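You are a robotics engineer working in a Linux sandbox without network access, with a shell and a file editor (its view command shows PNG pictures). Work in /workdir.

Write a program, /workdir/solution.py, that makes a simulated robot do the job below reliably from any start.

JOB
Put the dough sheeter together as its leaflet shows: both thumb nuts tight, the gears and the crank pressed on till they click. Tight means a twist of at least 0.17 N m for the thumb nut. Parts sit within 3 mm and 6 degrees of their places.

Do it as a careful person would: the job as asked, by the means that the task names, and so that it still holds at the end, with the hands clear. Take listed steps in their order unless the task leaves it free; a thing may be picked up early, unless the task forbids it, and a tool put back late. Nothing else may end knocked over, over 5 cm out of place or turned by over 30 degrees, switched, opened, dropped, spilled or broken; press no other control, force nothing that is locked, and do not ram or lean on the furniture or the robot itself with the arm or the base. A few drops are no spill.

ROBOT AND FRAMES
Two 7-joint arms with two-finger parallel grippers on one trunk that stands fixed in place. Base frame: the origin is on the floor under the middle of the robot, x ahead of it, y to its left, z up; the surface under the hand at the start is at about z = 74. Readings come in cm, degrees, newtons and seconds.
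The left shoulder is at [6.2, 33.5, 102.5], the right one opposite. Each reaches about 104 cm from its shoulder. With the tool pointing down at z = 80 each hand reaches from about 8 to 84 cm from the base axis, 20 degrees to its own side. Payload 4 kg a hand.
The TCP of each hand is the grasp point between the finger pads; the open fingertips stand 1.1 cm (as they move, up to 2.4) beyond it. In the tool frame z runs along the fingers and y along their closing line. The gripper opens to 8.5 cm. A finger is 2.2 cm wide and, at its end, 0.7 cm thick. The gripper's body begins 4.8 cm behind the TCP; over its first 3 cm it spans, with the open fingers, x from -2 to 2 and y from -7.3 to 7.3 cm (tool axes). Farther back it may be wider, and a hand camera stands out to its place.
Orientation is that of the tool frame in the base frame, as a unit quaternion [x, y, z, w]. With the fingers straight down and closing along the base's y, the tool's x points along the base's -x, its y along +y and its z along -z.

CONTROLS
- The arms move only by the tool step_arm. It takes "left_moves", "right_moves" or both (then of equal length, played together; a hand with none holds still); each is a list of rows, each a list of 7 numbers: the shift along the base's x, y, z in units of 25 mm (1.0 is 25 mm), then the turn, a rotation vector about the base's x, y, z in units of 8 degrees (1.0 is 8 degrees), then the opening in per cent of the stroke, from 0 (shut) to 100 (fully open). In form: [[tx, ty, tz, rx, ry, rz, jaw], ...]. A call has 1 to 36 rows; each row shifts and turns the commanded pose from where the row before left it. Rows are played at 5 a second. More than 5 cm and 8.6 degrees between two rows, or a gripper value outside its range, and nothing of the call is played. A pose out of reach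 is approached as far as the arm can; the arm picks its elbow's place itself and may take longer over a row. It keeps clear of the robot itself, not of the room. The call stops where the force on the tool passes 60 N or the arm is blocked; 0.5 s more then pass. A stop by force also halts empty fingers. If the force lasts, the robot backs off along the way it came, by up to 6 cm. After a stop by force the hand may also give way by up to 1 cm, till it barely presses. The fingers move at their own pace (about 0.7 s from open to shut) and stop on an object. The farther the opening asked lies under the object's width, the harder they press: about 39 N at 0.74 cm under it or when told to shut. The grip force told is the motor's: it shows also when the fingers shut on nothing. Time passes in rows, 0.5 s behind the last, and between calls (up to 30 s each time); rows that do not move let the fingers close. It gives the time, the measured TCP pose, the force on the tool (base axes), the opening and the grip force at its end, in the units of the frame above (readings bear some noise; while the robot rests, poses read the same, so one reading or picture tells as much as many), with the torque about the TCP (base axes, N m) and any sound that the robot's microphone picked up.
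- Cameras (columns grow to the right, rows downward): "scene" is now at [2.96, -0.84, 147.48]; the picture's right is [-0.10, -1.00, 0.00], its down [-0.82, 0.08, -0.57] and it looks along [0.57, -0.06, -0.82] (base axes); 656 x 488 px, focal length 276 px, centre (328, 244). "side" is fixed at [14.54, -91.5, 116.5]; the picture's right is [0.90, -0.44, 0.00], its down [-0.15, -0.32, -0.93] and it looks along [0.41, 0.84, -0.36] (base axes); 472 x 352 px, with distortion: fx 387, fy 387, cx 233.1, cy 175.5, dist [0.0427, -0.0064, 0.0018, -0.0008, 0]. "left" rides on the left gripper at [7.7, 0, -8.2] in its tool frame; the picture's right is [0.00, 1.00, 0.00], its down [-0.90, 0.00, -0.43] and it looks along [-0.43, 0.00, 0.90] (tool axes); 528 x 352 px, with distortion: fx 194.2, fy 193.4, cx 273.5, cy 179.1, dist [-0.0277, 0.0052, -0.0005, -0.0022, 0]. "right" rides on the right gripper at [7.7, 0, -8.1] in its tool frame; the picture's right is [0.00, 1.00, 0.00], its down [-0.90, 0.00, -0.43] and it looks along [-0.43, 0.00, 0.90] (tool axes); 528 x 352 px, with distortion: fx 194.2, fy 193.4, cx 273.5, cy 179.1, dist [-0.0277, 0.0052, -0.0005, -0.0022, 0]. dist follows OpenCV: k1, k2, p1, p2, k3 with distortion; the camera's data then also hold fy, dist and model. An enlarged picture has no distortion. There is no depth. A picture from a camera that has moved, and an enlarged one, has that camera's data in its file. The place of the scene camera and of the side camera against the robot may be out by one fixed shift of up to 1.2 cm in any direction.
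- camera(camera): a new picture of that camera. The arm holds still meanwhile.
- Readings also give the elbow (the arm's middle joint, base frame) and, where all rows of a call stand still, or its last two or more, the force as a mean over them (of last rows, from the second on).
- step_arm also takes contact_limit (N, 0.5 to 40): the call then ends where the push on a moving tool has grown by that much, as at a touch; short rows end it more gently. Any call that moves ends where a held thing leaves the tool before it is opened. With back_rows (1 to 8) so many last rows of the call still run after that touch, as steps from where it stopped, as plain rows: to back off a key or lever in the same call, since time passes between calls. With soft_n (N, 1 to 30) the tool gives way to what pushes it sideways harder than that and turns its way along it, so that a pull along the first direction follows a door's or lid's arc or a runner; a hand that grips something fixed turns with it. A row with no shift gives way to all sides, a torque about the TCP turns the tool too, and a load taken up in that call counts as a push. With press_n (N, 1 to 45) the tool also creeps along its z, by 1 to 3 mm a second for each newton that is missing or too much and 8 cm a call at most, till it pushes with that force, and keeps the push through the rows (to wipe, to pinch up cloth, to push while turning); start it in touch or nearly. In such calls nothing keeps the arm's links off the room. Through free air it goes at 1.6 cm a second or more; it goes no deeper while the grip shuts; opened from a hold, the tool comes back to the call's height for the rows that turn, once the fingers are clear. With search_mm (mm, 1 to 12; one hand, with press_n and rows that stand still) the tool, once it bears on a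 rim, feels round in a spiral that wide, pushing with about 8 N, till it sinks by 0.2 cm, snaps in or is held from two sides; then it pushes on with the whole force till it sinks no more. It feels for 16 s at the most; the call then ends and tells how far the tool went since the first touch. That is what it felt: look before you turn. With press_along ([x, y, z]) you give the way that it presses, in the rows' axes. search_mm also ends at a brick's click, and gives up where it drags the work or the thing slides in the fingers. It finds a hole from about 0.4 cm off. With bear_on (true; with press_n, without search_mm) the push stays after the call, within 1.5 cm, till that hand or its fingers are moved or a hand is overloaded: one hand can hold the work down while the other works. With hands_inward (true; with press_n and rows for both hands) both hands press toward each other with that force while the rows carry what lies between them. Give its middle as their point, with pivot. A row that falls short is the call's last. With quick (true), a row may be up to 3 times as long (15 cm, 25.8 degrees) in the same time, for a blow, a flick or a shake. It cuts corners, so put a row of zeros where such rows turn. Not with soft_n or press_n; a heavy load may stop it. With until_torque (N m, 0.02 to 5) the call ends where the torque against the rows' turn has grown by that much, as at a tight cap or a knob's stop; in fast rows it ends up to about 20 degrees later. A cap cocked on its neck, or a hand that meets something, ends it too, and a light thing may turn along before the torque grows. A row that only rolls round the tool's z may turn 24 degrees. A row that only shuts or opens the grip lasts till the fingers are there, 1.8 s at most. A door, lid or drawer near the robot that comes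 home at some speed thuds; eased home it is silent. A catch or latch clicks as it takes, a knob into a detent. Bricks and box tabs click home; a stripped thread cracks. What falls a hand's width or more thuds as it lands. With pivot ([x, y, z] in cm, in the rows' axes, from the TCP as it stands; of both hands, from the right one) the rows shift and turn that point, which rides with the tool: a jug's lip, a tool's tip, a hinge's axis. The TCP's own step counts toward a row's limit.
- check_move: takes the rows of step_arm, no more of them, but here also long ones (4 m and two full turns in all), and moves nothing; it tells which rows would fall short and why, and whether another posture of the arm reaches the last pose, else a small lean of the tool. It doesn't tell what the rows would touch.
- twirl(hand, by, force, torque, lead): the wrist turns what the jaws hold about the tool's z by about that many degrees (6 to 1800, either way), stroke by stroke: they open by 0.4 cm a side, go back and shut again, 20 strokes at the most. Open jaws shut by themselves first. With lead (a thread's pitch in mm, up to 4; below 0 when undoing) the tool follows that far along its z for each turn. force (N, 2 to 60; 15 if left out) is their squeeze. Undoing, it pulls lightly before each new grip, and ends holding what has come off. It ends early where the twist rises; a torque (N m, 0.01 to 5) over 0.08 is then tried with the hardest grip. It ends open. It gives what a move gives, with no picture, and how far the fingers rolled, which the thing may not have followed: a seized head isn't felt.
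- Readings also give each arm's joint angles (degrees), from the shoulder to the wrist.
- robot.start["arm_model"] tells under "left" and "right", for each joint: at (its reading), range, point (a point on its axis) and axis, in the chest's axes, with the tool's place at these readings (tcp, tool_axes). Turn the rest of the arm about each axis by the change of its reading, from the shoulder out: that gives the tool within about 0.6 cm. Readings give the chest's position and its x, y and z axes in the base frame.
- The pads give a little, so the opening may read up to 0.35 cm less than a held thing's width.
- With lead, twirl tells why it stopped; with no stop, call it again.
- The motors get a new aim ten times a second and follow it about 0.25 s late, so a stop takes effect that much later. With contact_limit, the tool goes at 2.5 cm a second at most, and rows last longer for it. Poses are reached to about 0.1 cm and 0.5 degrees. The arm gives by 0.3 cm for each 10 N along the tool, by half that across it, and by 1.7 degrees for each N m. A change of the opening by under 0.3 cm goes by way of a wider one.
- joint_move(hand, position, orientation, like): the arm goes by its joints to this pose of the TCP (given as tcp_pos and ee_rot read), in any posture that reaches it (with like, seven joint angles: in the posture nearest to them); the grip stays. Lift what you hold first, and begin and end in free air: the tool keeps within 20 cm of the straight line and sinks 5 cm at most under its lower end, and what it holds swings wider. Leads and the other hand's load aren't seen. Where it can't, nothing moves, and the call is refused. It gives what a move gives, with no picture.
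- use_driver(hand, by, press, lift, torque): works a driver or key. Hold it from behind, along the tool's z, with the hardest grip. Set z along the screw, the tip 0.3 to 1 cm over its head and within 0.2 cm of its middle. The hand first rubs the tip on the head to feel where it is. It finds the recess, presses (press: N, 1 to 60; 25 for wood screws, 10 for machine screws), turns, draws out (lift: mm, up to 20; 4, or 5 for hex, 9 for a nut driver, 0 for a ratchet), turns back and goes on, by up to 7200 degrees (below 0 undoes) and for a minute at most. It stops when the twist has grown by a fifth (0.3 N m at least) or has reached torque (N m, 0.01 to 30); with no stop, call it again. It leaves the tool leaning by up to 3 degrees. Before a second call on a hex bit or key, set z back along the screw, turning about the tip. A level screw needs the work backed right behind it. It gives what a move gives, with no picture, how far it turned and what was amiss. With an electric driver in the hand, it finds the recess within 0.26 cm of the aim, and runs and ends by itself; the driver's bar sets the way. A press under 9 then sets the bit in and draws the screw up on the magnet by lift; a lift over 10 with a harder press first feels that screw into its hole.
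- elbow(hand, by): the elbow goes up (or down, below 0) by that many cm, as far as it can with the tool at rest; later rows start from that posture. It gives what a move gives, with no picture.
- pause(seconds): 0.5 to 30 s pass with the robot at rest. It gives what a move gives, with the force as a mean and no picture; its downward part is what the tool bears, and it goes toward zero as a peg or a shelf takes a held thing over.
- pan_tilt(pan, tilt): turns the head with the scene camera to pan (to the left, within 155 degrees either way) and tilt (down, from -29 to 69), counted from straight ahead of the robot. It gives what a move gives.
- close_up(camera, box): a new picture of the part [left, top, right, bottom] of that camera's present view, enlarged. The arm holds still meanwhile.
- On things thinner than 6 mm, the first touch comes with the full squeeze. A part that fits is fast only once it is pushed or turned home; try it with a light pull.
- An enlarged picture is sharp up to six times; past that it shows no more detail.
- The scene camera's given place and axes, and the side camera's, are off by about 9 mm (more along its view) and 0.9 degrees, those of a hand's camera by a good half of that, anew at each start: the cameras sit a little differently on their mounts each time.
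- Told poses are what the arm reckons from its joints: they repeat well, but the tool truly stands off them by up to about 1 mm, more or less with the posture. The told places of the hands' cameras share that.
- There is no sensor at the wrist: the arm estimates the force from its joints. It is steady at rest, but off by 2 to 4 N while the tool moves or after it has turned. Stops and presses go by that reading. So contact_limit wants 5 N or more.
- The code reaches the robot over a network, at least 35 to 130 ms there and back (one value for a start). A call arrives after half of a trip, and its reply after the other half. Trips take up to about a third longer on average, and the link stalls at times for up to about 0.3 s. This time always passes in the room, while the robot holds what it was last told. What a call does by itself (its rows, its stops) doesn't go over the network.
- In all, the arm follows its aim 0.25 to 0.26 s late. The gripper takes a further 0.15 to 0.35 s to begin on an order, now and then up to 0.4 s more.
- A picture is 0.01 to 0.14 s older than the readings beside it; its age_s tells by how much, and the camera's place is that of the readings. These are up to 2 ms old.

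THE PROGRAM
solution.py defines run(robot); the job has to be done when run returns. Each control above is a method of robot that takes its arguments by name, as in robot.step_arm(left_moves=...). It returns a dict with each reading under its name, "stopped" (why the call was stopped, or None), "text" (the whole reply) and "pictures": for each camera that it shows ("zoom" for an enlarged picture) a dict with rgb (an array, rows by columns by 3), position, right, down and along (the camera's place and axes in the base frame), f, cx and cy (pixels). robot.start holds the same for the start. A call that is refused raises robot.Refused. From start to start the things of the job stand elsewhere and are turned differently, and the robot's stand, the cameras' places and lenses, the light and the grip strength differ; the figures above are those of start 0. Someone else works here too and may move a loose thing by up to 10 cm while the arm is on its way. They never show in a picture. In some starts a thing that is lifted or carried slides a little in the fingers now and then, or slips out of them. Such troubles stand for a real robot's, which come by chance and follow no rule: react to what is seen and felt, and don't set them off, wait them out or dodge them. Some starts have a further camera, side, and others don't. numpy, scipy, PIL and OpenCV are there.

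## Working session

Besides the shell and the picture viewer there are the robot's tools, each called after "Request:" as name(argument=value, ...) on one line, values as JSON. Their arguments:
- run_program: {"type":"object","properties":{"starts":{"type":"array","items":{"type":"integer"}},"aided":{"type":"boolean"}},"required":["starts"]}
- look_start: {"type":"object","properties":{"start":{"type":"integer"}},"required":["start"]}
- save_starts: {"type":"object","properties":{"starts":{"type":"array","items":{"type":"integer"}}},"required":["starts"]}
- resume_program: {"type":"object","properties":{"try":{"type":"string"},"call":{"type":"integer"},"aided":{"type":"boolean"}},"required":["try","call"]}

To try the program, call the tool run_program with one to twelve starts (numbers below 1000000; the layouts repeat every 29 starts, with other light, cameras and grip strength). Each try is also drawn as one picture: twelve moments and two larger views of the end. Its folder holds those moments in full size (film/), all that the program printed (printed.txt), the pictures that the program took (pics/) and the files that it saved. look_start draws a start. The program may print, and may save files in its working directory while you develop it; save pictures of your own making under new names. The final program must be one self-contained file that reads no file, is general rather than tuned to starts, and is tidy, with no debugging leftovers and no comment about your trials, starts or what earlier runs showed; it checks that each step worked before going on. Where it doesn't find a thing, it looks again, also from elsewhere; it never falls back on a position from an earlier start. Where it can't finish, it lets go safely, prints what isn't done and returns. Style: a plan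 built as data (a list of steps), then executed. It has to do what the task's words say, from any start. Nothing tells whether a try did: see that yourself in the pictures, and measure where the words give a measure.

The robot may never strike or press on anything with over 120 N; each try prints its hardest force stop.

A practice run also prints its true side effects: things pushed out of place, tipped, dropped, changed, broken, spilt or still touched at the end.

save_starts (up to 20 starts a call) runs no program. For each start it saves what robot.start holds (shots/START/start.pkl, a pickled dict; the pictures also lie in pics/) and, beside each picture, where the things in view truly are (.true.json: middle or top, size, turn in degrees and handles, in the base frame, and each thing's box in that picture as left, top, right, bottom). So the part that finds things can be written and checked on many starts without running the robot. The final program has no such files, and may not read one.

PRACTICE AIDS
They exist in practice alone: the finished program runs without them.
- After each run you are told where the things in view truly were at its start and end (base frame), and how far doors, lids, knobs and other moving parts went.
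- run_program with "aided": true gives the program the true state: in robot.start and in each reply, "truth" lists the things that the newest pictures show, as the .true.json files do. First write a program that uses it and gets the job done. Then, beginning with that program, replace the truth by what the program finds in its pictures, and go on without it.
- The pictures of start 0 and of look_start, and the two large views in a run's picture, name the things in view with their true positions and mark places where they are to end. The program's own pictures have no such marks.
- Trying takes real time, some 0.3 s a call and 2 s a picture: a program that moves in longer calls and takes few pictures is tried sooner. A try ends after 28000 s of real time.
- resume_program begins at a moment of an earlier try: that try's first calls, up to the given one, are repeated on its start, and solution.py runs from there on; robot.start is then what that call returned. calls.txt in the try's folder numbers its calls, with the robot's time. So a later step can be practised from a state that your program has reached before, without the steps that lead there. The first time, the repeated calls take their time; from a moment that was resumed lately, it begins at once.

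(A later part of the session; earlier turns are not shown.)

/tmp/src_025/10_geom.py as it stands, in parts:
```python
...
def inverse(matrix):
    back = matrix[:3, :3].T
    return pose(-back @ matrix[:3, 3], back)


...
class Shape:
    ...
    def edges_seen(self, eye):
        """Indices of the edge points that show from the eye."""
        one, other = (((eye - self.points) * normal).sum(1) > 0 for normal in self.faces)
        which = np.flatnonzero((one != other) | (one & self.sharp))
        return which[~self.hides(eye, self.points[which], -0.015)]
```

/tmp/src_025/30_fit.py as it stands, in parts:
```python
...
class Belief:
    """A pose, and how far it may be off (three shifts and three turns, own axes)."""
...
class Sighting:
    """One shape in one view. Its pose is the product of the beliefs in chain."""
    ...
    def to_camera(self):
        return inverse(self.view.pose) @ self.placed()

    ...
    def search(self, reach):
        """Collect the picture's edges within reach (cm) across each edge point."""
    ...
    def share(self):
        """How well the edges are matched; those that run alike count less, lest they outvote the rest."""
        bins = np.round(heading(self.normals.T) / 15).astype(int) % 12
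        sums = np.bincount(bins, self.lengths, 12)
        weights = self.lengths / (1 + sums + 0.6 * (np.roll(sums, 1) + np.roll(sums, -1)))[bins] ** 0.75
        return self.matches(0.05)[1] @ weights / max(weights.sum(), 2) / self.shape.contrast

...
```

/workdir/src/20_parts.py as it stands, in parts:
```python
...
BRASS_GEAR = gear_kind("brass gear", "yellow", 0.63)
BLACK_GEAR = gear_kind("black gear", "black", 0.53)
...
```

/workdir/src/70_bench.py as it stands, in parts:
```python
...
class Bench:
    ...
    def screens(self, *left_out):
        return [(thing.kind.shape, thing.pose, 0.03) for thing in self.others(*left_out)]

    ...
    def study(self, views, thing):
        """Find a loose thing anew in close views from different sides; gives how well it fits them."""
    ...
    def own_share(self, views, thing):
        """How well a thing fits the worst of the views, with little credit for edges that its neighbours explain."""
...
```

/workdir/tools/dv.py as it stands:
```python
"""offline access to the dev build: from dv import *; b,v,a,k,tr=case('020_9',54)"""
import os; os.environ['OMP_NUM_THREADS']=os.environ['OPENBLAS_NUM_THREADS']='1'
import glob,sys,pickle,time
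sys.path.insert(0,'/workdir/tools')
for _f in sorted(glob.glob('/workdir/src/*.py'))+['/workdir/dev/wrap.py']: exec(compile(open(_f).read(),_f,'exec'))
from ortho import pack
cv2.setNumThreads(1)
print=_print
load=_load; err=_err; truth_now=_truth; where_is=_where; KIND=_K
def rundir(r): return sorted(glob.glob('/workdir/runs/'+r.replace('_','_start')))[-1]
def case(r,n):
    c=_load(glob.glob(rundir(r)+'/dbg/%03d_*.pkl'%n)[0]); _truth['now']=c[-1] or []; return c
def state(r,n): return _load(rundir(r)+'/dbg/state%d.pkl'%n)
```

```bash
cd /workdir && sed -n 1,330p src/75_fitter.py
```

```text
# ---------------------------------------------------------------------------
# Carrying out the steps
# ---------------------------------------------------------------------------

ATTEMPTS = 9
TOUCH = 7               # N
PITCH = 0.125           # of the studs' thread
TIGHT = 0.25            # N m
SHORTEST_STROKE = 8     # poses


class Fitter:
    def __init__(self, robot):
        self.link, self.bench = Link(robot), Bench()
        self.head = Head(self.link)
        self.hands = {name: Hand(self.link, name) for name in HANDS}
        self.hand = self.hands["left"]
        self.shunned = []       # tool poses that have been tried in vain during this step

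    def carry_out(self, step):
        """Do a step, trying again after each setback; tells whether it got done."""
        self.shunned = []
        for _ in range(ATTEMPTS):
            try:
                if step.action is not Fitter.survey:
                    self.find_missing()
                step.action(self, step)
                return True
            except Setback as setback:
                print(f"Setback ({step.text}): {setback}")
                if isinstance(setback, Missing):
                    self.bench.forget(setback.thing)
        return False

    @contextlib.contextmanager
    def trying(self, tool):
        """Shun a tool pose for the rest of the step if the work there meets a setback."""
        self.shunned.append(tool)
        yield
        self.shunned.pop()

    def stand_down(self):
        """Set down what is still held, and take the hands away."""
        try:
            if self.hand.held:
                self.set_down()
            self.use(None)
        except Setback as setback:
            print("The hands stay where they are:", setback)

    def use(self, name):
        """Park the other hand and work with this one; with None both are parked."""
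        for hand in self.hands.values():
            if hand.name != name and distance(hand.tool, hand.rest)[0] > 1:
                hand.travel(hand.rest, self.bench.things)
        self.hand = self.hands.get(name, self.hand)
        return self.hand

    # -- Looking --

    def overview(self):
        self.use(None)
        table = box(*zip(TABLE_LOW, TABLE_HIGH), (TABLE, TABLE))
        return self.head.look(np.vstack([table, (TABLE_HIGH[0] + BACK_ROW[0], 0, TABLE + 27)]))

    def view_of(self, point, radius, names=None, focal=190, handicap=lambda tool: 0):
        """Take a hand's camera over a point and look at what lies round it."""
        for name in names or sorted(HANDS, key=lambda name: name != self.hand.name)[:1 if self.hand.held else 2]:
            tool = next(self.hands[name].viewpoints(point, self.bench.things, handicap), None)
            if tool is not None:
                self.use(name).travel(tool, self.bench.things)
                if not self.hand.held and self.hand.opening < STROKE:
                    self.hand.set_jaws(STROKE)
                return self.hand.look(point + lathe(2, (0, 0), [(0, radius)]), focal)
        raise Setback("no hand can look there")

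    def calibrate(self, name):
        """Find how a hand's camera sits, from views of the frame at both ends and turned about."""
        bench, hand, sightings = self.bench, self.hands[name], []
        frame = Belief(None, (2, 2, 0, 0, 0, 5))
        for end, least_turn in ((6, 0), (-6, 0), (0, 115)):
            before = hand.tool
            view = self.view_of(apply(bench.frame.pose, (end, 0, 3)), 23, [name], 330,
                                lambda tool: 0 if distance(before, tool)[1] >= least_turn else math.inf)
            if not bench.find_frame(Search(view), bench.frame.middle[:2] - 12, bench.frame.middle[:2] + 12):
                raise Setback("the hand's camera does not show the frame")
            if not sightings:
                frame.pose = frame.prior = on_table(bench.frame.pose)
            view.carrier = Belief(view.carrier.pose, (0.04,) * 6)
            view.carrier.pose = frame.pose @ inverse(bench.frame.pose) @ view.carrier.prior
            sightings.append(Sighting(view, FRAME.shape, [frame]))
        fit(sightings, [frame, hand.mount] + [sighting.view.carrier for sighting in sightings], (0.6, 0.4, 0.25, 0.12))
        bench.place_frame(frame.pose)
        if min(fit([sighting], [], [0.12]) for sighting in sightings) < LEAST_MERIT:
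            hand.mount.pose = CAMERA_MOUNT
            raise Setback("the views of the frame do not agree")

    def survey(self, step):
        self.bench = bench = Bench()
        for hand in self.hands.values():
            if distance(hand.tool, hand.rest)[0] > 1:
                hand.follow([shift(z=max(0, TABLE + 38 - hand.aim[2, 3])) @ hand.aim])
        search = Search(self.overview())
        bench.add_found(search, LEAFLET, TABLE_LOW + BACK_ROW, TABLE_HIGH + BACK_ROW)
        if not bench.find_frame(search, TABLE_LOW, TABLE_HIGH):
            raise Setback("the frame is not to be seen")
        from_afar = bench.frame.pose
        for name in reversed(HANDS):
            self.calibrate(name)
        self.head.align(search.view, from_afar, bench.frame.pose)
        bench.things = [bench.frame]
        for kind in KINDS:
            bench.add_found(search, kind, *np.array([TABLE_LOW, TABLE_HIGH]) + BACK_ROW * (kind is LEAFLET))

    def find_missing(self):
        for kind in KINDS:
            while kind.grips and self.bench.lacks(kind):
                self.seek(kind)

    def seek(self, kind):
        """Look for a thing: where it was last, then from the head, then all over the table."""
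        bench, doubtful = self.bench, []

        def shows(view, low, high):
            if kind is FRAME:
                return bench.find_frame(Search(view), low, high)
            for thing in bench.likeliest(Search(view), kind, low, high, 2):
                bench.things.append(thing)
                with contextlib.suppress(Missing):
                    doubtful.append((self.inspect(thing) - bench.doubt(thing), thing))
                    if doubtful[-1][0] > kind.plain + 0.08:
                        return True
                bench.forget(thing)
            return False

        def shows_near(place):
            try:
                view = self.view_of(np.r_[place[:2], TABLE], 21, focal=450)
            except Missing:
                raise
            except Setback:
                return False
            return shows(view, place[:2] - 19, place[:2] + 19)

        last = [thing.middle for thing in [bench.frame] + bench.missed if thing.kind is kind][-1:]
        behind_frame = bench.frame.middle * [1.25, 1.25, 0]
        cells = sorted(grid((35, 60, 75), (-45, -22, 0, 22, 45), [0]), key=lambda at: np.linalg.norm(at - behind_frame))
        if (any(map(shows_near, last)) or shows(self.overview(), TABLE_LOW, TABLE_HIGH)
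                or any(map(shows_near, [behind_frame] + cells))):
            return
        if not doubtful:
            raise Setback(f"the {kind.name} is not to be seen")
        bench.things.append(replace(best_first(doubtful)[0][1]))

    def inspect(self, thing, name=None):
        """See how a thing lies, from two sides from which little of it is hidden."""
        def handicap(tool):
            camera = tool @ CAMERA_MOUNT
            eye, local = camera[:3, 3], apply(inverse(camera), marks)
            hidden = screened(eye, marks, [*screens, (fingers_shape(STROKE), tool, 0.3)])
            hidden |= (abs(local[:, :2]) > local[:, 2:] * (1.1, 0.75)).any(1)
            way = unit(eye - thing.middle)
            useless = any(way @ unit(view.pose[:3, 3] - thing.middle) > 0.87 or abs(way @ before[:3, 0]) < kind.slant
                          for view in views)
            return 8 * hidden.mean() + 10 * useless

        kind, before, views = thing.kind, thing.pose, []
        marks = apply(before, kind.shape.points[::len(kind.shape.points) // 40])
        screens = [(other.kind.shape, other.pose, -0.1) for other in self.bench.others(thing)
                   if gap(kind.shape, before, other, 12.0) < 12]
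        for _ in range(2):
            views.append(self.view_of(thing.middle, kind.shape.radius + 7, name and [name, *HANDS], handicap=handicap))
        share = self.bench.study(views, thing)
        if share < kind.plain:
            raise Missing(thing, "is not where it seemed to be")
        if kind.tip:
            thing.pose = max((thing.pose @ way for way in about(Z, 2)),
                             key=lambda where: self.tip_merit(thing, where) * 1.2 ** (where[:, 0] @ before[:, 0]))
        thing.studied = True
        return share

    def tip_merit(self, thing, where):
        """How plainly an enlarged picture shows a part's telling end where that pose would have it.

        A plain bore's edge shows inside a chamfer too, so a chamfered face gets the benefit of the doubt.
        """
        tip = thing.kind.tip
        view = self.hand.look(apply(where, tip.points))
        share, _ = best_fit([view], tip, [(where, where, (0.12, 0.1, 0.1, 0, 0, 0), 0)], self.bench.screens(thing))
        return (share + 0.05) * (1.4 if (inverse(where) @ view.pose)[0, 3] < 0 else 1)

    def sight(self, points):
        """Measure both the frame and the part in the hand, from where the hand is."""
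        hand, thing = self.hand, self.hand.held
        thing.pose = hand.tool @ hand.hold
        view = hand.look(np.vstack([points, apply(thing.pose, thing.kind.shape.corners + box(1, 1, 1))]))
        self.bench.track_hold(view, hand)
        if not self.bench.track_frame(view):
            self.seek(FRAME)
            raise Setback("the frame is not where it was")

    # -- Taking parts up and setting them down --

    def seat_berth(self, step):
        frame = self.bench.frame.pose
        return Berth([frame @ seat for seat in step.seats], frame[:3, :3] @ step.way, seated=True,
                     aside=self.bench.outward(apply(frame, step.seat)))

    def route(self, thing, berths, things=None, names=HANDS, choices=None):
        """The best way to take a thing from where it lies to the berths."""
        source = Berth([thing.pose @ symmetry for symmetry in thing.kind.symmetries])
        if thing.way is not None:
            source.way, source.seated, source.aside = thing.way, True, self.bench.outward(thing.middle)
        return best_route(thing.kind, [*berths, source], things or self.bench.others(thing),
                          {name: 1.5 * (name != self.hand.name) for name in names}, choices, self.shunned)

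    def routes_to_seat(self, thing, step):
        """Straight to the seat, or, for a long part that has fallen over, from hand to hand."""
        kind, berth = thing.kind, self.seat_berth(step)
        yield self.route(thing, [berth])
        if kind.shape.radius < 8 or flattened(kind, thing.pose)[1]:
            return
        legs = filter(None, (best_route(kind, [berth], self.bench.others(thing), {name: 0}, [grasp])
                             for name in HANDS for grasp in grasps(kind)))
        for leg in sorted(legs, key=lambda leg: leg.cost):
            giver = OTHER[leg.hand]
            firsts = [grasp for grasp in grasps(kind)
                      if meeting(self.bench.aloft, {giver: grasp, leg.hand: leg.grasp}) is not None]
            route = firsts and self.route(thing, [], names=[giver], choices=firsts)
            yield route and replace(route, second=leg.grasp)

    def onward(self, berth, roughly=False):
        """The best way to bring what is in the hand to a berth; roughly takes no heed of how it has slid."""
        hand = self.hand
        length, angle = distance(hand.grasp.pose, inverse(hand.hold))
        grasp = hand.grasp if roughly or (length < 0.3 and angle < 4) else replace(hand.grasp, pose=inverse(hand.hold))
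        route = best_route(hand.held.kind, [berth], self.bench.others(hand.held), {hand.name: 0}, [grasp], self.shunned)
        return route.visits[0] if route and not route.blockers else None

    def pick(self, thing, route):
        """Take a thing up. Gives False, with the hand empty, if it turns out to lie otherwise."""
        hand, visit, kind = self.use(route.hand), route.visits[-1], thing.kind
        hand.travel(visit.empty[-1], self.bench.things)
        hand.opening, hand.way_out, thing.studied = visit.opening, visit.empty, False
        hand.go(beyond(visit.empty, STAND_OFF)[::-1])
        view = hand.look(apply(thing.pose, kind.shape.corners + box(1.5, 1.5, 1.5)))
        if self.bench.settle(view, thing) < LEAST_MERIT:
            return False
        where = nearest([thing.pose @ symmetry for symmetry in kind.symmetries], visit.pose)
        move = where @ inverse(visit.pose)
        length, angle = distance(visit.empty[0], move @ visit.empty[0])
        if length > 0.6 or angle > 7:
            thing.studied = True
            return False
        hand.way_out = [move @ tool for tool in visit.empty]
        goal = hand.way_out[0]
        hand.go([goal @ shift(z=-STAND_OFF)])
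        hand.follow([goal], 0.5, contact_limit=TOUCH + 1)
        if distance(hand.tool, goal)[0] > 0.4:
            raise Setback(f"the fingers met something on the way to the {kind.name}")
        hand.take(thing, route.grasp, goal)
        thing.way = None
        hand.way_out = [pose((tool - visit.empty[0])[:3, 3]) @ pose(goal[:3, 3], (move @ tool)[:3, :3])
                        for tool in visit.loaded]
        hand.withdraw()
        return True

    def fetch(self, thing, routes, depth=0):
        """Take a thing up by the first of the routes(thing) that exists, clearing what is in the way."""
        for _ in range(6):
            route = next(filter(None, routes(thing)), None)
            if not thing.studied:
                self.inspect(thing, route and route.hand)
            elif route is None or (route.blockers and depth > 1):
                return None
            elif route.blockers:
                self.move_aside(route.blockers[0], depth + 1)
                thing.studied = False
            else:
                with self.trying(route.visits[-1].empty[0]):
                    taken = self.pick(thing, route)
                if taken:
                    return route
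        raise Setback(f"the {thing.kind.name} could not be taken up")

    def hand_over(self, grasp):
        """Pass what is held to the other hand, which takes it by that grasp."""
        giver, taker, thing = self.hand, self.hands[OTHER[self.hand.name]], self.hand.held
        where = meeting(self.bench.aloft, {giver.name: giver.grasp, taker.name: grasp})
        giver.travel(where @ giver.grasp.pose, self.bench.things)
        taker.travel(where @ grasp.pose @ shift(z=-12), self.bench.others(thing))
        self.bench.track_hold(giver.look(apply(where, thing.kind.shape.corners + box(2, 2, 2))), giver)
        goal = giver.tool @ giver.hold @ grasp.pose
        taker.opening, taker.way_out = min(grasp.width + 2, STROKE), [goal, taker.aim]
        taker.go([goal @ shift(z=-7), goal], stride=1, contact_limit=TOUCH + 2)
        giver.follow([giver.aim])
        try:
            taker.take(thing, grasp, goal)
        except Missing as missing:
            raise Setback(f"the {taker.name} hand could not take the {thing.kind.name} over") from missing
        self.hand, giver.held, giver.way_out = taker, None, [giver.aim @ shift(z=-12)]
        giver.set_jaws(min(giver.width + 2, STROKE))
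        self.use(taker.name)

    def let_go(self, visit):
        """Open the fingers and back them off."""
        hand, thing = self.hand, self.hand.held
        thing.pose, hand.held = hand.tool @ hand.hold, None
        hand.way_out = [hand.aim @ inverse(visit.empty[0]) @ tool for tool in visit.empty]
        hand.set_jaws(visit.opening)
        hand.follow([hand.aim @ shift(z=-STAND_OFF)], 1.5)

    def set_down(self, spots=()):
        """Put what is in the hand on the table, on one of these spots if it can."""
        hand, thing = self.use(self.hand.name), self.hand.held
        choices = itertools.chain([spots], (self.bench.free_spots(thing, up) for up in thing.kind.ups))
        visits = (self.onward(Berth([spot @ s for spot in choice for s in thing.kind.symmetries]), roughly)
                  for choice in choices if choice for roughly in (False, True))
        visit = next(filter(None, visits), None)
        if visit is None:
            raise Setback(f"there is no place to set the {thing.kind.name} down")
        with self.trying(visit.loaded[0]):
            hand.travel(visit.loaded[-1], self.bench.things)
            hand.way_out = visit.loaded
            hand.go(beyond(visit.loaded, 5)[::-1])
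            hand.follow([visit.loaded[0], shift(z=-1.2) @ visit.loaded[0]], 0.4, contact_limit=TOUCH)
            if hand.tool[2, 3] > visit.loaded[0][2, 3] + 1.7:
                raise Setback(f"the {thing.kind.name} met something above the table")
```

```bash
cd /workdir && sed -n 331,640p src/75_fitter.py; cat src/80_plan.py
```

```text
        self.let_go(visit)

    def move_aside(self, thing, depth=0):
        """Set a part down where there is room, lying so that it can go on to its seat if that can be had."""
        kind = thing.kind
        steps = [step for step in PLAN if step.kind is kind and step.action is Fitter.fit]
        step = steps[sum(other.kind is kind for other in self.bench.machine)]

        def berth(spots, costs=0.0):
            return Berth([spot @ symmetry for spot in spots for symmetry in kind.symmetries], costs=costs)

        def onward_costs(spots):
            things = self.as_built(step) + [other for other in self.bench.others(thing) if other.loose]
            leg = best_route(kind, [self.seat_berth(step), berth(spots)], things, dict.fromkeys(HANDS, 0))
            legs = [leg and best_route(kind, [berth([spot])], things, {leg.hand: 0}, [leg.grasp]) for spot in spots]
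            return np.repeat([leg.cost if leg else math.inf for leg in legs], len(kind.symmetries))

        def routes(_):
            for foresee, up in itertools.product((True, False), kind.ups):
                spots = self.bench.free_spots(thing, up)
                if spots:
                    yield self.route(thing, [berth(spots, onward_costs(spots) if foresee else 0.0)])

        route = self.fetch(thing, routes, depth)
        if route is None:
            self.shove(thing)
        else:
            self.set_down([route.visits[0].pose])

    def shove(self, thing):
        """Push a part that no grasp reaches out into the open."""
        thing.studied = False
        for name, tool, push in shoves(thing, self.bench.frame, self.bench.others(thing)):
            if all(distance(tool, other)[0] > 1 for other in self.shunned):
                break
        else:
            raise Setback(f"the fingers cannot get at the {thing.kind.name}")
        self.shunned.append(tool)
        hand, way_in = self.use(name), retreat(name, tool)[::-1]
        hand.travel(way_in[0], self.bench.things)
        hand.set_jaws(0)
        hand.way_out = way_in[::-1]
        hand.go(way_in, contact_limit=TOUCH + 2)
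        hand.follow([pose(push) @ tool], 0.4, contact_limit=TOUCH + 2)
        hand.way_out = retreat(name, hand.aim)
        thing.pose, thing.way = pose(0.8 * (hand.aim - tool)[:3, 3]) @ thing.pose, None

    # -- Getting ready --

    def as_built(self, until=None):
        """The fixed things, and the parts on their seats as they will be before a step."""
        steps = itertools.takewhile(lambda step: step is not until, PLAN)
        return [thing for thing in self.bench.things if not thing.kind.grips] + [
            Thing(step.kind, self.bench.frame.pose @ step.seats[0], step.seats[0]) for step in steps if step.kind]

    def reaches(self, step):
        """Whether a hand will be able to do a step where the frame stands."""
        things = self.as_built(step)
        if step.action is Fitter.screw:
            return any(len(self.stroke(name, things[-1].pose, things[:-1])) >= SHORTEST_STROKE for name in HANDS)
        route = best_route(step.kind, [self.seat_berth(step)], things, dict.fromkeys(HANDS, 0))
        return route is not None and route.cost < 9

    def in_the_way(self, lane):
        return [thing for thing in self.bench.others(self.bench.frame)
                if gap(FRAME.shape, lane, thing, 1.5) < gap(FRAME.shape, lane[0], thing, 1.5) - 0.2]

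    def needed_pushes(self):
        """The least pushes after which the hands reach all the frame's seats, and the frame's way."""
        bench, start = self.bench, self.bench.frame.pose
        steps = sorted((step for step in PLAN[::-1] if step.kind), key=lambda step: step.action is Fitter.fit)

        def serves(where):
            bench.place_frame(where)
            hitch = next((step for step in steps if not self.reaches(step)), None)
            steps.sort(key=lambda step: step is not hitch)
            bench.place_frame(start)
            return hitch is None

        options = [] if serves(start) else grid(range(-12, 13, 2), range(-18, 19, 2), range(-90, 91, 30))
        for amounts in sorted(options, key=lambda amounts: abs(amounts) @ (1, 1, 0.2) + 3 * np.count_nonzero(amounts)):
            pushes, lane = [amount * np.eye(6)[k] for k, amount in zip((1, 0, 5), amounts) if amount], [start]
            for push in pushes:
                lane += between(lane[-1], lane[-1] @ nudge(push), 1, 5)
            nearer = lane[-1][0, 3] < start[0, 3] - 1
            on_the_table = apply(lane[-1], FRAME.shape.vertices)[:, 0].min() > np.min(bench.ground, 0)[0] - 4
            if (nearer and on_the_table and all(thing.loose for thing in self.in_the_way(lane))
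                    and serves(lane[-2]) and serves(lane[-1])):
                return pushes, lane
        return [], []

    def bring_near(self, step):
        """Push the frame to where the hands can work on it, if they can't where it is."""
        bench = self.bench
        for _ in range(3):
            pushes, bench.lane = self.needed_pushes()
            if not pushes:
                break
            for thing in self.in_the_way(bench.lane):
                if thing in self.in_the_way(bench.lane):
                    self.move_aside(thing)
            for push in pushes:
                self.push_frame(push)
        bench.lane = []

    def push_frame(self, push):
        """Push with open fingers: lengthwise against two brackets, else from within the channel."""
        bench, options = self.bench, []
        stance = shift(3.1 * np.sign(push[0]), 0, 8) if push[0] else shift(z=2.7) @ turn(90 * Z)
        give = np.sign(push) * (1, 0.7, 0, 0, 0, 6)
        for hand, flip in itertools.product(self.hands.values(), about(Z, 2)):
            start, end = (bench.frame.pose @ nudge(six) @ stance @ DOWN @ flip for six in (0 * push, push))
            path = np.array([*hand.way_up(start)[::-1], start, *between(start, end), *hand.way_up(end)])
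            if followable(hand.name, path):
                options.append((strain(hand.name, path).max() - 4 * gap(hand_shape(STROKE), path[:3], bench.frame),
                                hand, start, end))
        if not options:
            raise Setback("no hand can push the frame")
        _, hand, start, end = min(options, key=lambda option: option[0])
        way_in = [*hand.way_up(start)[::-1], start]
        self.use(hand.name).travel(way_in[0], bench.things)
        hand.opening, hand.way_out = STROKE, way_in[::-1]
        hand.go(way_in, contact_limit=TOUCH + 2)
        hand.follow([bench.frame.pose @ nudge(push + give) @ inverse(bench.frame.pose) @ start, end], 0.3, 1.5)
        hand.way_out = [hand.aim, *hand.way_up(hand.aim)]
        bench.place_frame(hand.aim @ inverse(start) @ bench.frame.pose)
        self.seek(FRAME)

    def make_room(self, step):
        """Move the parts that could not be reached once others are on the frame."""
        for later in PLAN[::-1]:
            for thing in self.bench.loose(later.kind) if later.action is Fitter.fit else ():
                if gap(thing.kind.shape, thing.pose, self.bench.frame, 6.0) < 6:
                    route = self.route(thing, [], self.as_built(later))
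                    if route is None or route.cost > 10:
                        self.move_aside(thing)

    # -- Fitting --

    def fit(self, step):
        """Fetch a part and bring it home."""
        for _ in range(6):
            if self.hand.held and self.hand.held.kind is not step.kind:
                self.set_down()
            if self.hand.held:
                return self.bring_home(step)
            thing = self.handiest(step)
            route = self.fetch(thing, lambda part: self.routes_to_seat(part, step))
            if route is None:
                self.move_aside(thing)
            elif route.second:
                self.hand_over(route.second)
        raise Setback(f"no grasp takes the {step.kind.name} to its seat")

    def handiest(self, step):
        def cost(thing):
            route = self.route(thing, [self.seat_berth(step)])
            return thing.way is None, route.cost if route else math.inf

        things = self.bench.loose(step.kind)
        return min(things, key=cost) if len(things) > 1 else things[0]

    def bring_home(self, step):
        hand, bench, thing = self.use(self.hand.name), self.bench, self.hand.held
        for looked in (False, True):
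            visit = self.onward(self.seat_berth(step))
            if visit is None or hand.tries > 1:
                self.set_down()
                raise Setback(f"the {thing.kind.name} could not reach its seat as it was held")
            if not looked or sum(distance(hand.aim, visit.loaded[-1])) > 6:
                hand.travel(visit.loaded[-1], bench.things)
            if not looked:
                self.sight(apply(bench.frame.pose, FRAME.shape.corners))
        seat = inverse(bench.frame.pose) @ visit.pose
        hand.way_out, hand.tries = visit.loaded, hand.tries + 1
        hand.go(beyond(visit.loaded, np.linalg.norm(step.way))[::-1], contact_limit=TOUCH + 2)
        self.sight(apply(visit.pose, thing.kind.shape.corners + box(4, 4, 1)))
        goal, way = bench.frame.pose @ seat @ inverse(hand.hold), bench.frame.pose[:3, :3] @ step.way
        hand.way_out = [goal @ inverse(visit.loaded[0]) @ tool for tool in visit.loaded]
        hand.go([pose(way) @ goal])
        if not self.feel_home(goal, unit(way), step.clicks):
            if thing.kind.tip:
                hand.hold = hand.hold @ turn(180 * Z)
                hand.grasp = replace(hand.grasp, pose=turn(180 * Z) @ hand.grasp.pose)
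            raise Setback(f"the {thing.kind.name} did not click this way round")
        self.let_go(visit)
        self.confirm(step, thing)

    def feel_home(self, goal, out, clicks):
        """Move in to the goal, feeling round where the part bears on a rim; False if a due click fails to come."""
        hand, sounds, inward = self.hand, len(self.link.sounds), (-out).tolist()

        def short():
            return (hand.tool - goal)[:3, 3] @ out

        def clicked():
            return any(word in str(self.link.sounds[sounds:]) for word in ("snap", "click"))

        def arrived():
            hand.follow([pose(-(short() + 0.45) * out) @ hand.aim], 0.3, contact_limit=TOUCH)
            return short() < 0.15 or (clicks and clicked())

        def arrived_beside(offset):
            hand.follow([pose(0.3 * out) @ hand.aim, pose((short() + 0.3) * out + offset) @ goal])
            return arrived()

        def arrived_by_search():
            hand.follow([hand.aim] * 3, press_n=9, search_mm=3, press_along=inward)
            return arrived()

        across = [axis for axis in self.bench.frame.pose[:3, :3].T if abs(axis @ out) < 0.5]
        offsets = [length * way * axis for length in (0.11, 0.22) for axis in across for way in (1, -1)]
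        if not (arrived() or any(map(arrived_beside, offsets)) or arrived_by_search()):
            raise Setback(f"the {hand.held.kind.name} stopped {short():.1f} cm short of its seat")
        if clicks and not clicked():
            hand.follow([hand.aim] * 5, press_n=12, press_along=inward)
        return clicked() or not clicks

    def confirm(self, step, thing):
        """Check in a picture that a part sits where it belongs."""
        bench = self.bench
        view = self.hand.look(apply(thing.pose, thing.kind.shape.corners + box(5, 5, 5)))
        bench.track_frame(view)
        seat = nearest(step.seats, inverse(bench.frame.pose) @ thing.pose)
        way = bench.frame.pose[:3, :3] @ step.way
        length, angle = bench.seat_miss(view, thing, step.seats if step.spins else [seat], way)
        if step.clicks or (length < 0.28 and angle < 5.5):
            thing.seat = nearest(step.seats, inverse(bench.frame.pose) @ thing.pose)
            bench.place_frame(bench.frame.pose)
        else:
            thing.seat, thing.way, thing.studied = None, way, length < math.inf
            raise Setback(f"the {thing.kind.name} does not sit right")

    def recheck(self, step):
        """Look again at the parts that merely rest on the frame, and put right what has shifted."""
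        for earlier in PLAN[:PLAN.index(step)]:
            if earlier.kind in (SHELF, GUARD):
                seated = [thing for thing in self.bench.machine
                          if thing.kind is earlier.kind and np.allclose(thing.seat[:3, 3], earlier.seat)]
                if seated:
                    self.view_of(seated[0].middle, 1)
                    self.confirm(earlier, seated[0])
                else:
                    self.fit(earlier)

    # -- Screwing --

    @staticmethod
    def stroke(name, nut, things):
        """The longest turn about a nut (given by its pose) that a hand can make in one go, as tool poses."""
        tools = [pose(apply(nut, (0, 0, 0.3 + fingertip(2.3)))) @ turn(-angle * Z) @ DOWN
                 for angle in range(0, 360, 20)]
        free = [leeway(name, [tool, tool @ shift(z=-2.5)]).min() > 0
                and all(gap(hand_shape(3.3), tool, thing) > LEAST_GAP for thing in things) for tool in tools]
        runs = [[]]
        for tool, usable in 2 * list(zip(tools, free)):
            if not (usable and followable(name, runs[-1][-1:] + [tool])):
                runs.append([])
            runs[-1] += [tool] * bool(usable)
        return max(runs, key=len)

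    def screw(self, step):
        """Run a nut down its stud in long, light strokes, and tighten it."""
        bench = self.bench
        nut = min((thing for thing in bench.things if thing.kind is step.kind),
                  key=lambda thing: distance(thing.pose, bench.frame.pose @ step.seats[0])[0])
        start = bench.frame.pose @ pose(step.way) @ step.seats[0]
        name, tools = max(((name, self.stroke(name, start, bench.others(nut))) for name in HANDS),
                          key=lambda option: len(option[1]) + 3 * (option[0] == self.hand.name))
        if len(tools) < SHORTEST_STROKE:
            raise Setback("no hand can turn the nut where it is")
        hand = self.use(name)
        way_in = [*hand.way_up(tools[0])[::-1], tools[0]]
        hand.travel(way_in[0], bench.things)
        hand.set_jaws(3.3)
        try:
            hand.go(way_in, contact_limit=TOUCH + 2)
            if nut.seat is not None:
                nut.seat = None
                self.run_down(tools, 0.9 * 360 * step.way[2] / PITCH)
            hand.follow(tools[3:4], angle=24)
            self.tighten()
        finally:
            hand.way_out = [hand.aim, *hand.way_up(hand.aim)]
        hand.withdraw()
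        self.confirm(step, nut)

    def run_down(self, tools, angle):
        hand = self.hand
        while angle > 40:
            stroke, hand.opening = tools[:1 + int(angle / 20)], 1.95
            stopped = hand.follow(stroke, angle=24, until_torque=0.45)["stopped"]
            if hand.width < 2.05:
                hand.set_jaws(3.3)
                raise Setback("the fingers find no nut on the stud")
            hand.opening = 3.3
            reached = np.argmin([distance(tool, hand.aim)[1] for tool in stroke])
            hand.follow([hand.aim, stroke[reached]])
            hand.follow(stroke[reached::-1], angle=24)
            angle = 0 if stopped else angle - 20 * reached

    def tighten(self):
        hand, stopped = self.hand, None
        for _ in range(5):
            stopped = stopped or self.link.call("twirl", hand=hand.name, by=720, force=20, torque=TIGHT,
                                                lead=4 * PITCH)["stopped"]
        hand.aim, hand.opening = hand.tool, hand.width
        if "torque asked" not in (stopped or ""):
            raise Setback(f"the nut did not come tight: {stopped}")


# ---------------------------------------------------------------------------
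# The job, in the leaflet's order
# ---------------------------------------------------------------------------

@dataclass(eq=False)
class Step:
    """seat and way are in the frame's axes; the part comes in straight from seat + way."""
    text: str
    action: callable
    kind: Kind = None
    seat: tuple = None
    way: np.ndarray = None
    clicks: bool = False
    spins: bool = False     # the part may sit turned any way about its shaft

    @property
    def seats(self):
        return [pose(self.seat) @ way for way in (about(X, 24) if self.spins else self.kind.symmetries)]


PLAN = [
    Step("find the frame and the parts", Fitter.survey),
    Step("have the frame within reach", Fitter.bring_near),
    Step("make room round the frame", Fitter.make_room),
    Step("lay the scraper in the base's channel", Fitter.fit, SCRAPER, (0, 0, 1.45), 2.5 * Z),
    Step("lay the steel roller in the lower slots", Fitter.fit, STEEL_ROLLER, (0, 0, 7.2), 3.5 * Z),
    Step("slide a bearing block in at the gear end", Fitter.fit, BLOCK, (9.8, 0, 8.2), 7.5 * Z),
    Step("slide a bearing block in at the plain end", Fitter.fit, BLOCK, (-9.8, 0, 8.2), 7.5 * Z),
    Step("lay the blue roller on the blocks", Fitter.fit, BLUE_ROLLER, (0, 0, 11.46), 5 * Z),
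    Step("set a feed shelf on the pins of the studs' side", Fitter.fit, SHELF, (0, 6, 8.58), 2.2 * Z),
    Step("set a feed shelf on the pins of the other side", Fitter.fit, SHELF, (0, -6, 8.58), 2.2 * Z),
    Step("set a bearing cap on the gear end", Fitter.fit, CAP, (9.8, 0, 12.26), 4.5 * Z),
    Step("set a bearing cap on the plain end", Fitter.fit, CAP, (-9.8, 0, 12.26), 4.5 * Z),
    Step("lay the tie bar over the studs", Fitter.fit, TIE_BAR, (0, 2.7, 15.27), 3.8 * Z),
    Step("put a thumb nut on the gear end's stud", Fitter.fit, NUT, (9.8, 2.7, 16.8), 2.3 * Z),
    Step("screw the gear end's thumb nut tight", Fitter.screw, NUT, (9.8, 2.7, 16.07), 0.73 * Z),
    Step("put a thumb nut on the plain end's stud", Fitter.fit, NUT, (-9.8, 2.7, 16.8), 2.3 * Z),
    Step("screw the plain end's thumb nut tight", Fitter.screw, NUT, (-9.8, 2.7, 16.07), 0.73 * Z),
    Step("press the brass gear on the steel roller", Fitter.fit, BRASS_GEAR, (11.7, 0, 7.2), 4.8 * X, clicks=True),
    Step("press the black gear on the blue roller", Fitter.fit, BLACK_GEAR, (11.7, 0, 11.46), 2.6 * X, clicks=True),
    Step("stand the gear guard in its pocket", Fitter.fit, GUARD, (12.05, 0, 4.0), 10.7 * Z),
    Step("press the crank on the steel roller", Fitter.fit, CRANK, (13.28, 0, 7.2), 2.8 * X, clicks=True, spins=True),
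    Step("see that the shelves and the guard still sit", Fitter.recheck),
]


def run(robot):
    fitter, left = Fitter(robot), list(PLAN)
    while left and fitter.carry_out(left[0]):
        print("Done:", left.pop(0).text)
    fitter.stand_down()
    for step in left:
        print("NOT DONE:", step.text)
```

```bash
cd /workdir && cat src/30_fit.py; cat tools/tpair.py
```

```text
# ---------------------------------------------------------------------------
# Fitting shapes to pictures
# ---------------------------------------------------------------------------

LEAST_MERIT = 0.3


class Belief:
    """A pose, and how far it may be off (three shifts and three turns, own axes)."""

    def __init__(self, matrix, spread=(0,) * 6):
        self.pose = self.prior = matrix
        self.spread = np.array(spread, float)


class View:
    """A picture without distortion, taken by a camera that sits at mount on a carrier."""

    def __init__(self, picture, carrier, mount):
        self.rgb = picture["rgb"]
        self.smooth = cv2.GaussianBlur(np.sqrt(self.rgb.astype(np.float32) + 8) * 24, (0, 0), 0.8)
        self.focal = picture["f"]
        self.centre = np.array([picture["cx"], picture["cy"]]) - 0.5
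        self.size = np.array(self.rgb.shape[1::-1])
        self.carrier, self.mount = carrier, mount
        self.screens = []

    @property
    def pose(self):
        return self.carrier.pose @ self.mount.pose

    @property
    def projection(self):
        lens = np.diag([self.focal, self.focal, 1.0])
        lens[:2, 2] = self.centre
        return lens @ inverse(self.pose)[:3]

    def edge_pixels(self):
        slopes = (cv2.Sobel(self.smooth, -1, *way).astype(np.int16) for way in ((1, 0), (0, 1)))
        return np.argwhere(cv2.Canny(*slopes, 40, 70, L2gradient=True))[:, ::-1]

    def rays(self, pixels):
        return np.insert((pixels - self.centre) / self.focal, 2, 1, axis=-1) @ self.pose[:3, :3].T

    def project(self, local):
        return local[..., :2] / np.maximum(local[..., 2:], 0.5) * self.focal + self.centre

    def pixels(self, points):
        return self.project(apply(inverse(self.pose), points))

    def contains(self, pixels, border=3):
        return ((pixels > border) & (pixels < self.size - 1 - border)).all(-1)


def sample(image, pixels):
    """The image's values at an array of pixel places."""
    grid = pixels.reshape(len(pixels), -1, 2).astype(np.float32)
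    values = cv2.remap(image, grid, None, cv2.INTER_LINEAR, borderMode=cv2.BORDER_REPLICATE)
    return values.reshape(*pixels.shape[:-1], -1)


def screened(eye, points, screens):
    """Which points are hidden from the eye by any of the (shape, pose, margin) screens."""
    hidden = np.zeros(len(points), bool)
    for shape, where, margin in screens:
        back = inverse(where)
        hidden |= shape.hides(apply(back, eye), apply(back, points), margin)
    return hidden


class Sighting:
    """One shape in one view. Its pose is the product of the beliefs in chain."""

    def __init__(self, view, shape, chain, screens=()):
        self.view, self.shape, self.chain = view, shape, chain
        self.screens = list(screens) + view.screens

    def placed(self):
        matrix = np.eye(4)
        for belief in self.chain:
            matrix = matrix @ belief.pose
        return matrix

    def to_camera(self):
        return inverse(self.view.pose) @ self.placed()

    def outline(self):
        """Choose the edge points that show, and find their pixels and directions."""
        view, matrix = self.view, self.to_camera()
        which = self.shape.edges_seen(inverse(matrix)[:3, 3])
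        which = which[view.contains(view.project(apply(matrix, self.shape.points[which])))]
        world = apply(self.placed(), self.shape.points[which])
        which = which[~screened(view.pose[:3, 3], world, self.screens)]
        self.which, self.points = which, self.shape.points[which]
        local = apply(matrix, self.points)
        self.pixels = view.project(local)
        along = view.project(apply(matrix, self.points + self.shape.pieces[which])) - self.pixels
        self.scale = view.focal / np.maximum(local[:, 2], 0.5)
        self.lengths = np.linalg.norm(along, axis=1) / self.scale
        self.normals = unit(along)[:, ::-1] * [1, -1]

    def search(self, reach):
        """Collect the picture's edges within reach (cm) across each edge point."""
        self.outline()
        if not len(self.points):
            self.offsets = self.strengths = np.zeros((0, 1))
            return
        half = int(np.clip(reach * np.median(self.scale), 2, 60)) + 3
        steps = np.arange(-half, half + 1)
        line = self.pixels[:, None] + steps[:, None] * self.normals[:, None]
        aside = (self.normals[:, ::-1] * [1.5, -1.5])[:, None]
        strips = [sample(self.view.smooth, line + k * aside) for k in (-1, 0, 1)]
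        mean = sum(strips) / 3
        across = np.linalg.norm(mean[:, 2:] - mean[:, :-2], axis=2) / 2
        along = np.linalg.norm(strips[2] - strips[0], axis=2)[:, 2:-2] / 3
        before, here, after = across[:, :-2], across[:, 1:-1], across[:, 2:]
        nearby = cv2.dilate(here, np.ones((1, 9), np.uint8))
        peak = (here > before) & (here >= after) & (here > 1.6 * along) & (here > 0.4 * nearby)
        peak &= self.view.contains(line[:, 2:-2])
        strengths = peak * here ** 2 / (here ** 2 + 6.0 ** 2) * (0.6 + 0.4 * here / (here + 25))
        offsets = steps[2:-2] + peak * (after - before) / np.maximum(4 * here - 2 * (before + after), 1e-6)
        best = np.argsort(-strengths, axis=1)[:, :4]
        self.strengths = np.take_along_axis(strengths, best, 1)
        self.offsets = np.take_along_axis(offsets, best, 1)

    def moved(self):
        """How far each edge point has moved across its edge since the search, in pixels."""
        pixels = self.view.project(apply(self.to_camera(), self.points))
        return ((pixels - self.pixels) * self.normals).sum(1)

    def matches(self, blur):
        """Each point's miss (pixels) and how well it is matched, for a tolerance of blur (cm)."""
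        misses = self.offsets - self.moved()[:, None]
        width = np.maximum(blur * self.scale, 0.9)[:, None]
        merit = self.strengths / (1 + (misses / width) ** 2 / 2) ** 2
        best = merit.argmax(1)[:, None]
        return np.take_along_axis(misses, best, 1)[:, 0], merit.max(1)

    def share(self):
        """How well the edges are matched; those that run alike count less, lest they outvote the rest."""
        bins = np.round(heading(self.normals.T) / 15).astype(int) % 12
        sums = np.bincount(bins, self.lengths, 12)
        weights = self.lengths / (1 + sums + 0.6 * (np.roll(sums, 1) + np.roll(sums, -1)))[bins] ** 0.75
        return self.matches(0.05)[1] @ weights / max(weights.sum(), 2) / self.shape.contrast

    def unexplained(self):
        """The length of the picture's edges that run over the shape where it has none."""
        if not len(self.points):
            return 0
        view, eye, pixels = self.view, self.view.pose[:3, 3], self.view.edge_pixels
        corners = view.pixels(apply(self.placed(), self.shape.corners))
        pixels = pixels[((pixels > corners.min(0)) & (pixels < corners.max(0))).all(1)]
        pixels = pixels[screened(eye, eye + 200 * view.rays(pixels), [(self.shape, self.placed(), -0.05)])]
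        apart, neighbour = KDTree(self.pixels).query(pixels)
        scale = self.scale[neighbour]
        hidden = screened(eye, eye + view.rays(pixels) * view.focal / scale[:, None],
                          [(shape, where, 0.15) for shape, where, _ in self.screens])
        return (1 / scale)[(apart > 2 + 0.16 * scale) & ~hidden].sum()


def fit(sightings, beliefs, reaches=(0.6, 0.25, 0.12)):
    """Move the beliefs till the shapes' edges lie on the pictures' edges; gives how well they do."""
    freedoms = [(b, k) for b in beliefs for k in np.flatnonzero(b.spread)]
    spreads = np.array([b.spread[k] for b, k in freedoms])
    for reach in reaches:
        for sighting in sightings:
            sighting.search(reach)
        slopes = [np.zeros((len(s.points), len(freedoms))) for s in sightings]
        for column, (belief, k) in enumerate(freedoms):
            kept, belief.pose = belief.pose, belief.pose @ nudge(np.eye(6)[k] * 0.01)
            for s, slope in zip(sightings, slopes):
                if belief in (s.view.carrier, s.view.mount, *s.chain):
                    slope[:, column] = s.moved() / 0.01
            belief.pose = kept
        for blur in np.geomspace(0.7, 0.25, 5 if freedoms else 0) * reach:
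            strayed = np.concatenate([difference(b.prior, b.pose)[b.spread > 0] for b in beliefs])
            matrix, pull = np.diag(spreads ** -2), -strayed / spreads ** 2
            for s, slope in zip(sightings, slopes):
                misses, merit = s.matches(blur)
                weights = merit * s.lengths / (0.5 ** 2 + ((0.02 + 0.3 * blur) * s.scale) ** 2)
                matrix += slope.T @ (slope * weights[:, None])
                pull += slope.T @ (weights * misses)
            steps = iter(np.linalg.solve(matrix, pull))
            for belief in beliefs:
                belief.pose = belief.pose @ nudge([next(steps) if s else 0 for s in belief.spread])
    lengths = np.array([s.lengths.sum() for s in sightings])
    return lengths @ [s.share() for s in sightings] / max(lengths.sum(), 1)
"""two-view study on old recordings: each study view with the view of the following pick"""
import sys; sys.path.insert(0,'/workdir/tools')
import dv
from dv import *
import re
def one(p):
    f,g=p; b,v,a,k,tr=load(f); t=a[0]; t0=time.time()
    if g:
        _,v2,a2,_,tr2=load(g); v=[v,v2]
        if a2[0].kind is not t.kind or np.linalg.norm(a2[0].middle-t.middle)>6: return
    dv._truth['now']=tr or []; r=b.study(v,t); e=err(t)
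    m=re.match(r'ERR \[(.*)\] tilt (\d+)',e)
    if not m: return r<0.45,f[14:].replace('start','').replace('/dbg','')[:-10],t.kind.name,round(r,2),'no truth'
    d=np.linalg.norm(np.array(m[1].split(),float)); tilt=np.degrees(np.arccos(np.clip(t.pose[2,2],-1,1)))
    bad=d>0.35 or r<t.kind.plain+0.05 or (abs(tilt-int(m[2]))>8 and t.kind not in (STEEL_ROLLER,BLUE_ROLLER,BRASS_GEAR,BLACK_GEAR,CRANK))
    return bad,f[14:].replace('start','').replace('/dbg','')[:-10],t.kind.name,round(r,2),e,'mine %.0f'%tilt,'%.0fs'%(time.time()-t0)
if __name__=='__main__':
    import multiprocessing as mp
    ps=[]
    for r in sys.argv[1:]:
        fs=[f for f in sorted(glob.glob(rundir(r)+'/dbg/*_s*.pkl')) if f.endswith(('study.pkl','settle.pkl'))]
        if r>='026': ps+=[(f,None) for f in fs if 'study' in f]
        else: ps+=[(f,g) for f,e,g in zip(fs,fs[1:],fs[2:]) if 'study' in f and 'settle' in e]
    with mp.Pool(2) as p: R=[r for r in p.map(one,ps,1) if r]
    for r in R:
        if r[0]: print(*r[1:])
    for k in sorted({r[2] for r in R}): print(k,sorted(int(100*r[3]) for r in R if r[2]==k and not r[0])[:6],end='; ')
    print(len(R),'cases')
```

```bash
cd /workdir && cat > /tmp/tg.py <<'EOF'
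import sys; sys.path.insert(0,'/workdir/tools')
import dv
from dv import *
import multiprocessing as mp
def one(p):
    f,g=p; b,v,a,k,tr=load(f); t=a[0]
    if t.kind not in (BRASS_GEAR,BLACK_GEAR): return
    _,v2,a2,_,tr2=load(g); v=[v,v2]
    if a2[0].kind is not t.kind or np.linalg.norm(a2[0].middle-t.middle)>6: return
    dv._truth['now']=tr or []; r=b.study(v,t)
    out=[]
    for view in v:
        own=Sighting(view,t.kind.shape,[Belief(t.pose)],b.screens(t)); own.search(0.12)
        shown=len(own.points)/len(own.shape.edges_seen(inverse(own.to_camera())[:3,3]))
        out.append('raw %.2f shown %.2f own %.2f'%(own.share(),shown,b.own_share([view],t)))
    return f[14:],t.kind.name,round(r,2),out,err(t)
ps=[]
for r in sys.argv[1:]:
    fs=[f for f in sorted(glob.glob(rundir(r)+'/dbg/*_s*.pkl')) if f.endswith(('study.pkl','settle.pkl'))]
    ps+=[(f,g) for f,e,g in zip(fs,fs[1:],fs[2:]) if 'study' in f and 'settle' in e]
with mp.Pool(2) as p:
    for r in p.map(one,ps,1):
        if r: print(*r)
EOF
ls runs | tail -30; python3 /tmp/tg.py 023_28 023_0 023_10 021_3 023_17 023_9 2>&1 | tail -30
```

```text
016_start22
016_start23
017_start24
017_start25
017_start26
017_start27
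017_start28
018_start9
019_start9
020_start3
020_start4
020_start7
020_start9
021_start0
021_start17
021_start3
021_start9
022_start3
023_start0
023_start10
023_start17
023_start28
024_start2
024_start4
024_start5
024_start6
025_start2
025_start4
025_start5
025_start6
Traceback (most recent call last):
  File "/tmp/tg.py", line 19, in <module>
    fs=[f for f in sorted(glob.glob(rundir(r)+'/dbg/*_s*.pkl')) if f.endswith(('study.pkl','settle.pkl'))]
                                    ~~~~~~^^^
  File "/workdir/tools/dv.py", line 10, in rundir
    def rundir(r): return sorted(glob.glob('/workdir/runs/'+r.replace('_','_start')))[-1]
                          ~~~~~~~~~~~~~~~~~~~~~~~~~~~~~~~~~~~~~~~~~~~~~~~~~~~~~~~~~~~^^^^
IndexError: list index out of range
```

```bash
cd /workdir && python3 /tmp/tg.py 023_28 023_0 023_10 021_3 023_17 021_9 021_0 2>&1 | tail -30
```

```text
023_start28/dbg/145_study.pkl brass gear 0.29 ['raw 0.29 shown 0.92 own 0.29', 'raw 0.38 shown 0.92 own 0.36'] ERR [0.04 0.02 0.11] tilt 90
023_start28/dbg/154_study.pkl black gear 0.4 ['raw 0.40 shown 0.92 own 0.40', 'raw 0.52 shown 0.91 own 0.49'] ERR [0.03 0.05 0.06] tilt 90
023_start28/dbg/158_study.pkl black gear 0.27 ['raw 0.27 shown 1.00 own 0.27', 'raw 0.41 shown 1.00 own 0.41'] ERR [-0.07 -0.01  0.06] tilt 180
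023_start28/dbg/161_study.pkl black gear 0.26 ['raw 0.26 shown 1.00 own 0.26', 'raw 0.55 shown 1.00 own 0.55'] 
023_start28/dbg/164_study.pkl black gear 0.49 ['raw 0.49 shown 1.00 own 0.49', 'raw 0.53 shown 1.00 own 0.53'] ERR [-0.02 -0.03  0.14] tilt 90
023_start10/dbg/149_study.pkl brass gear 0.42 ['raw 0.44 shown 0.92 own 0.42', 'raw 0.66 shown 0.92 own 0.64'] ERR [0.05 0.03 0.06] tilt 90
023_start10/dbg/152_study.pkl brass gear 0.37 ['raw 0.37 shown 1.00 own 0.37', 'raw 0.50 shown 1.00 own 0.50'] ERR [-0.06 -0.06  0.05] tilt 90
023_start10/dbg/161_study.pkl black gear 0.39 ['raw 0.39 shown 0.92 own 0.39', 'raw 0.49 shown 0.93 own 0.44'] ERR [0.04 0.05 0.04] tilt 90
023_start10/dbg/164_study.pkl black gear 0.36 ['raw 0.36 shown 1.00 own 0.36', 'raw 0.56 shown 1.00 own 0.56'] ERR [-0.07  0.04  0.1 ] tilt 90
023_start10/dbg/171_study.pkl black gear 0.5 ['raw 0.50 shown 1.00 own 0.50', 'raw 0.61 shown 1.00 own 0.61'] ERR [-0.03  0.06  0.13] tilt 90
021_start3/dbg/121_study.pkl brass gear 0.44 ['raw 0.49 shown 1.00 own 0.44', 'raw 0.54 shown 0.92 own 0.51'] ERR [0.07 0.06 0.04] tilt 90
021_start3/dbg/132_study.pkl brass gear 0.5 ['raw 0.50 shown 1.00 own 0.50', 'raw 0.50 shown 1.00 own 0.50'] ERR [-0.03  0.03  0.1 ] tilt 90
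021_start3/dbg/141_study.pkl black gear 0.37 ['raw 0.42 shown 1.00 own 0.37', 'raw 0.54 shown 0.92 own 0.50'] ERR [0.06 0.08 0.06] tilt 90
021_start3/dbg/152_study.pkl black gear 0.52 ['raw 0.56 shown 1.00 own 0.56', 'raw 0.52 shown 1.00 own 0.52'] ERR [-0.02  0.03  0.07] tilt 90
```

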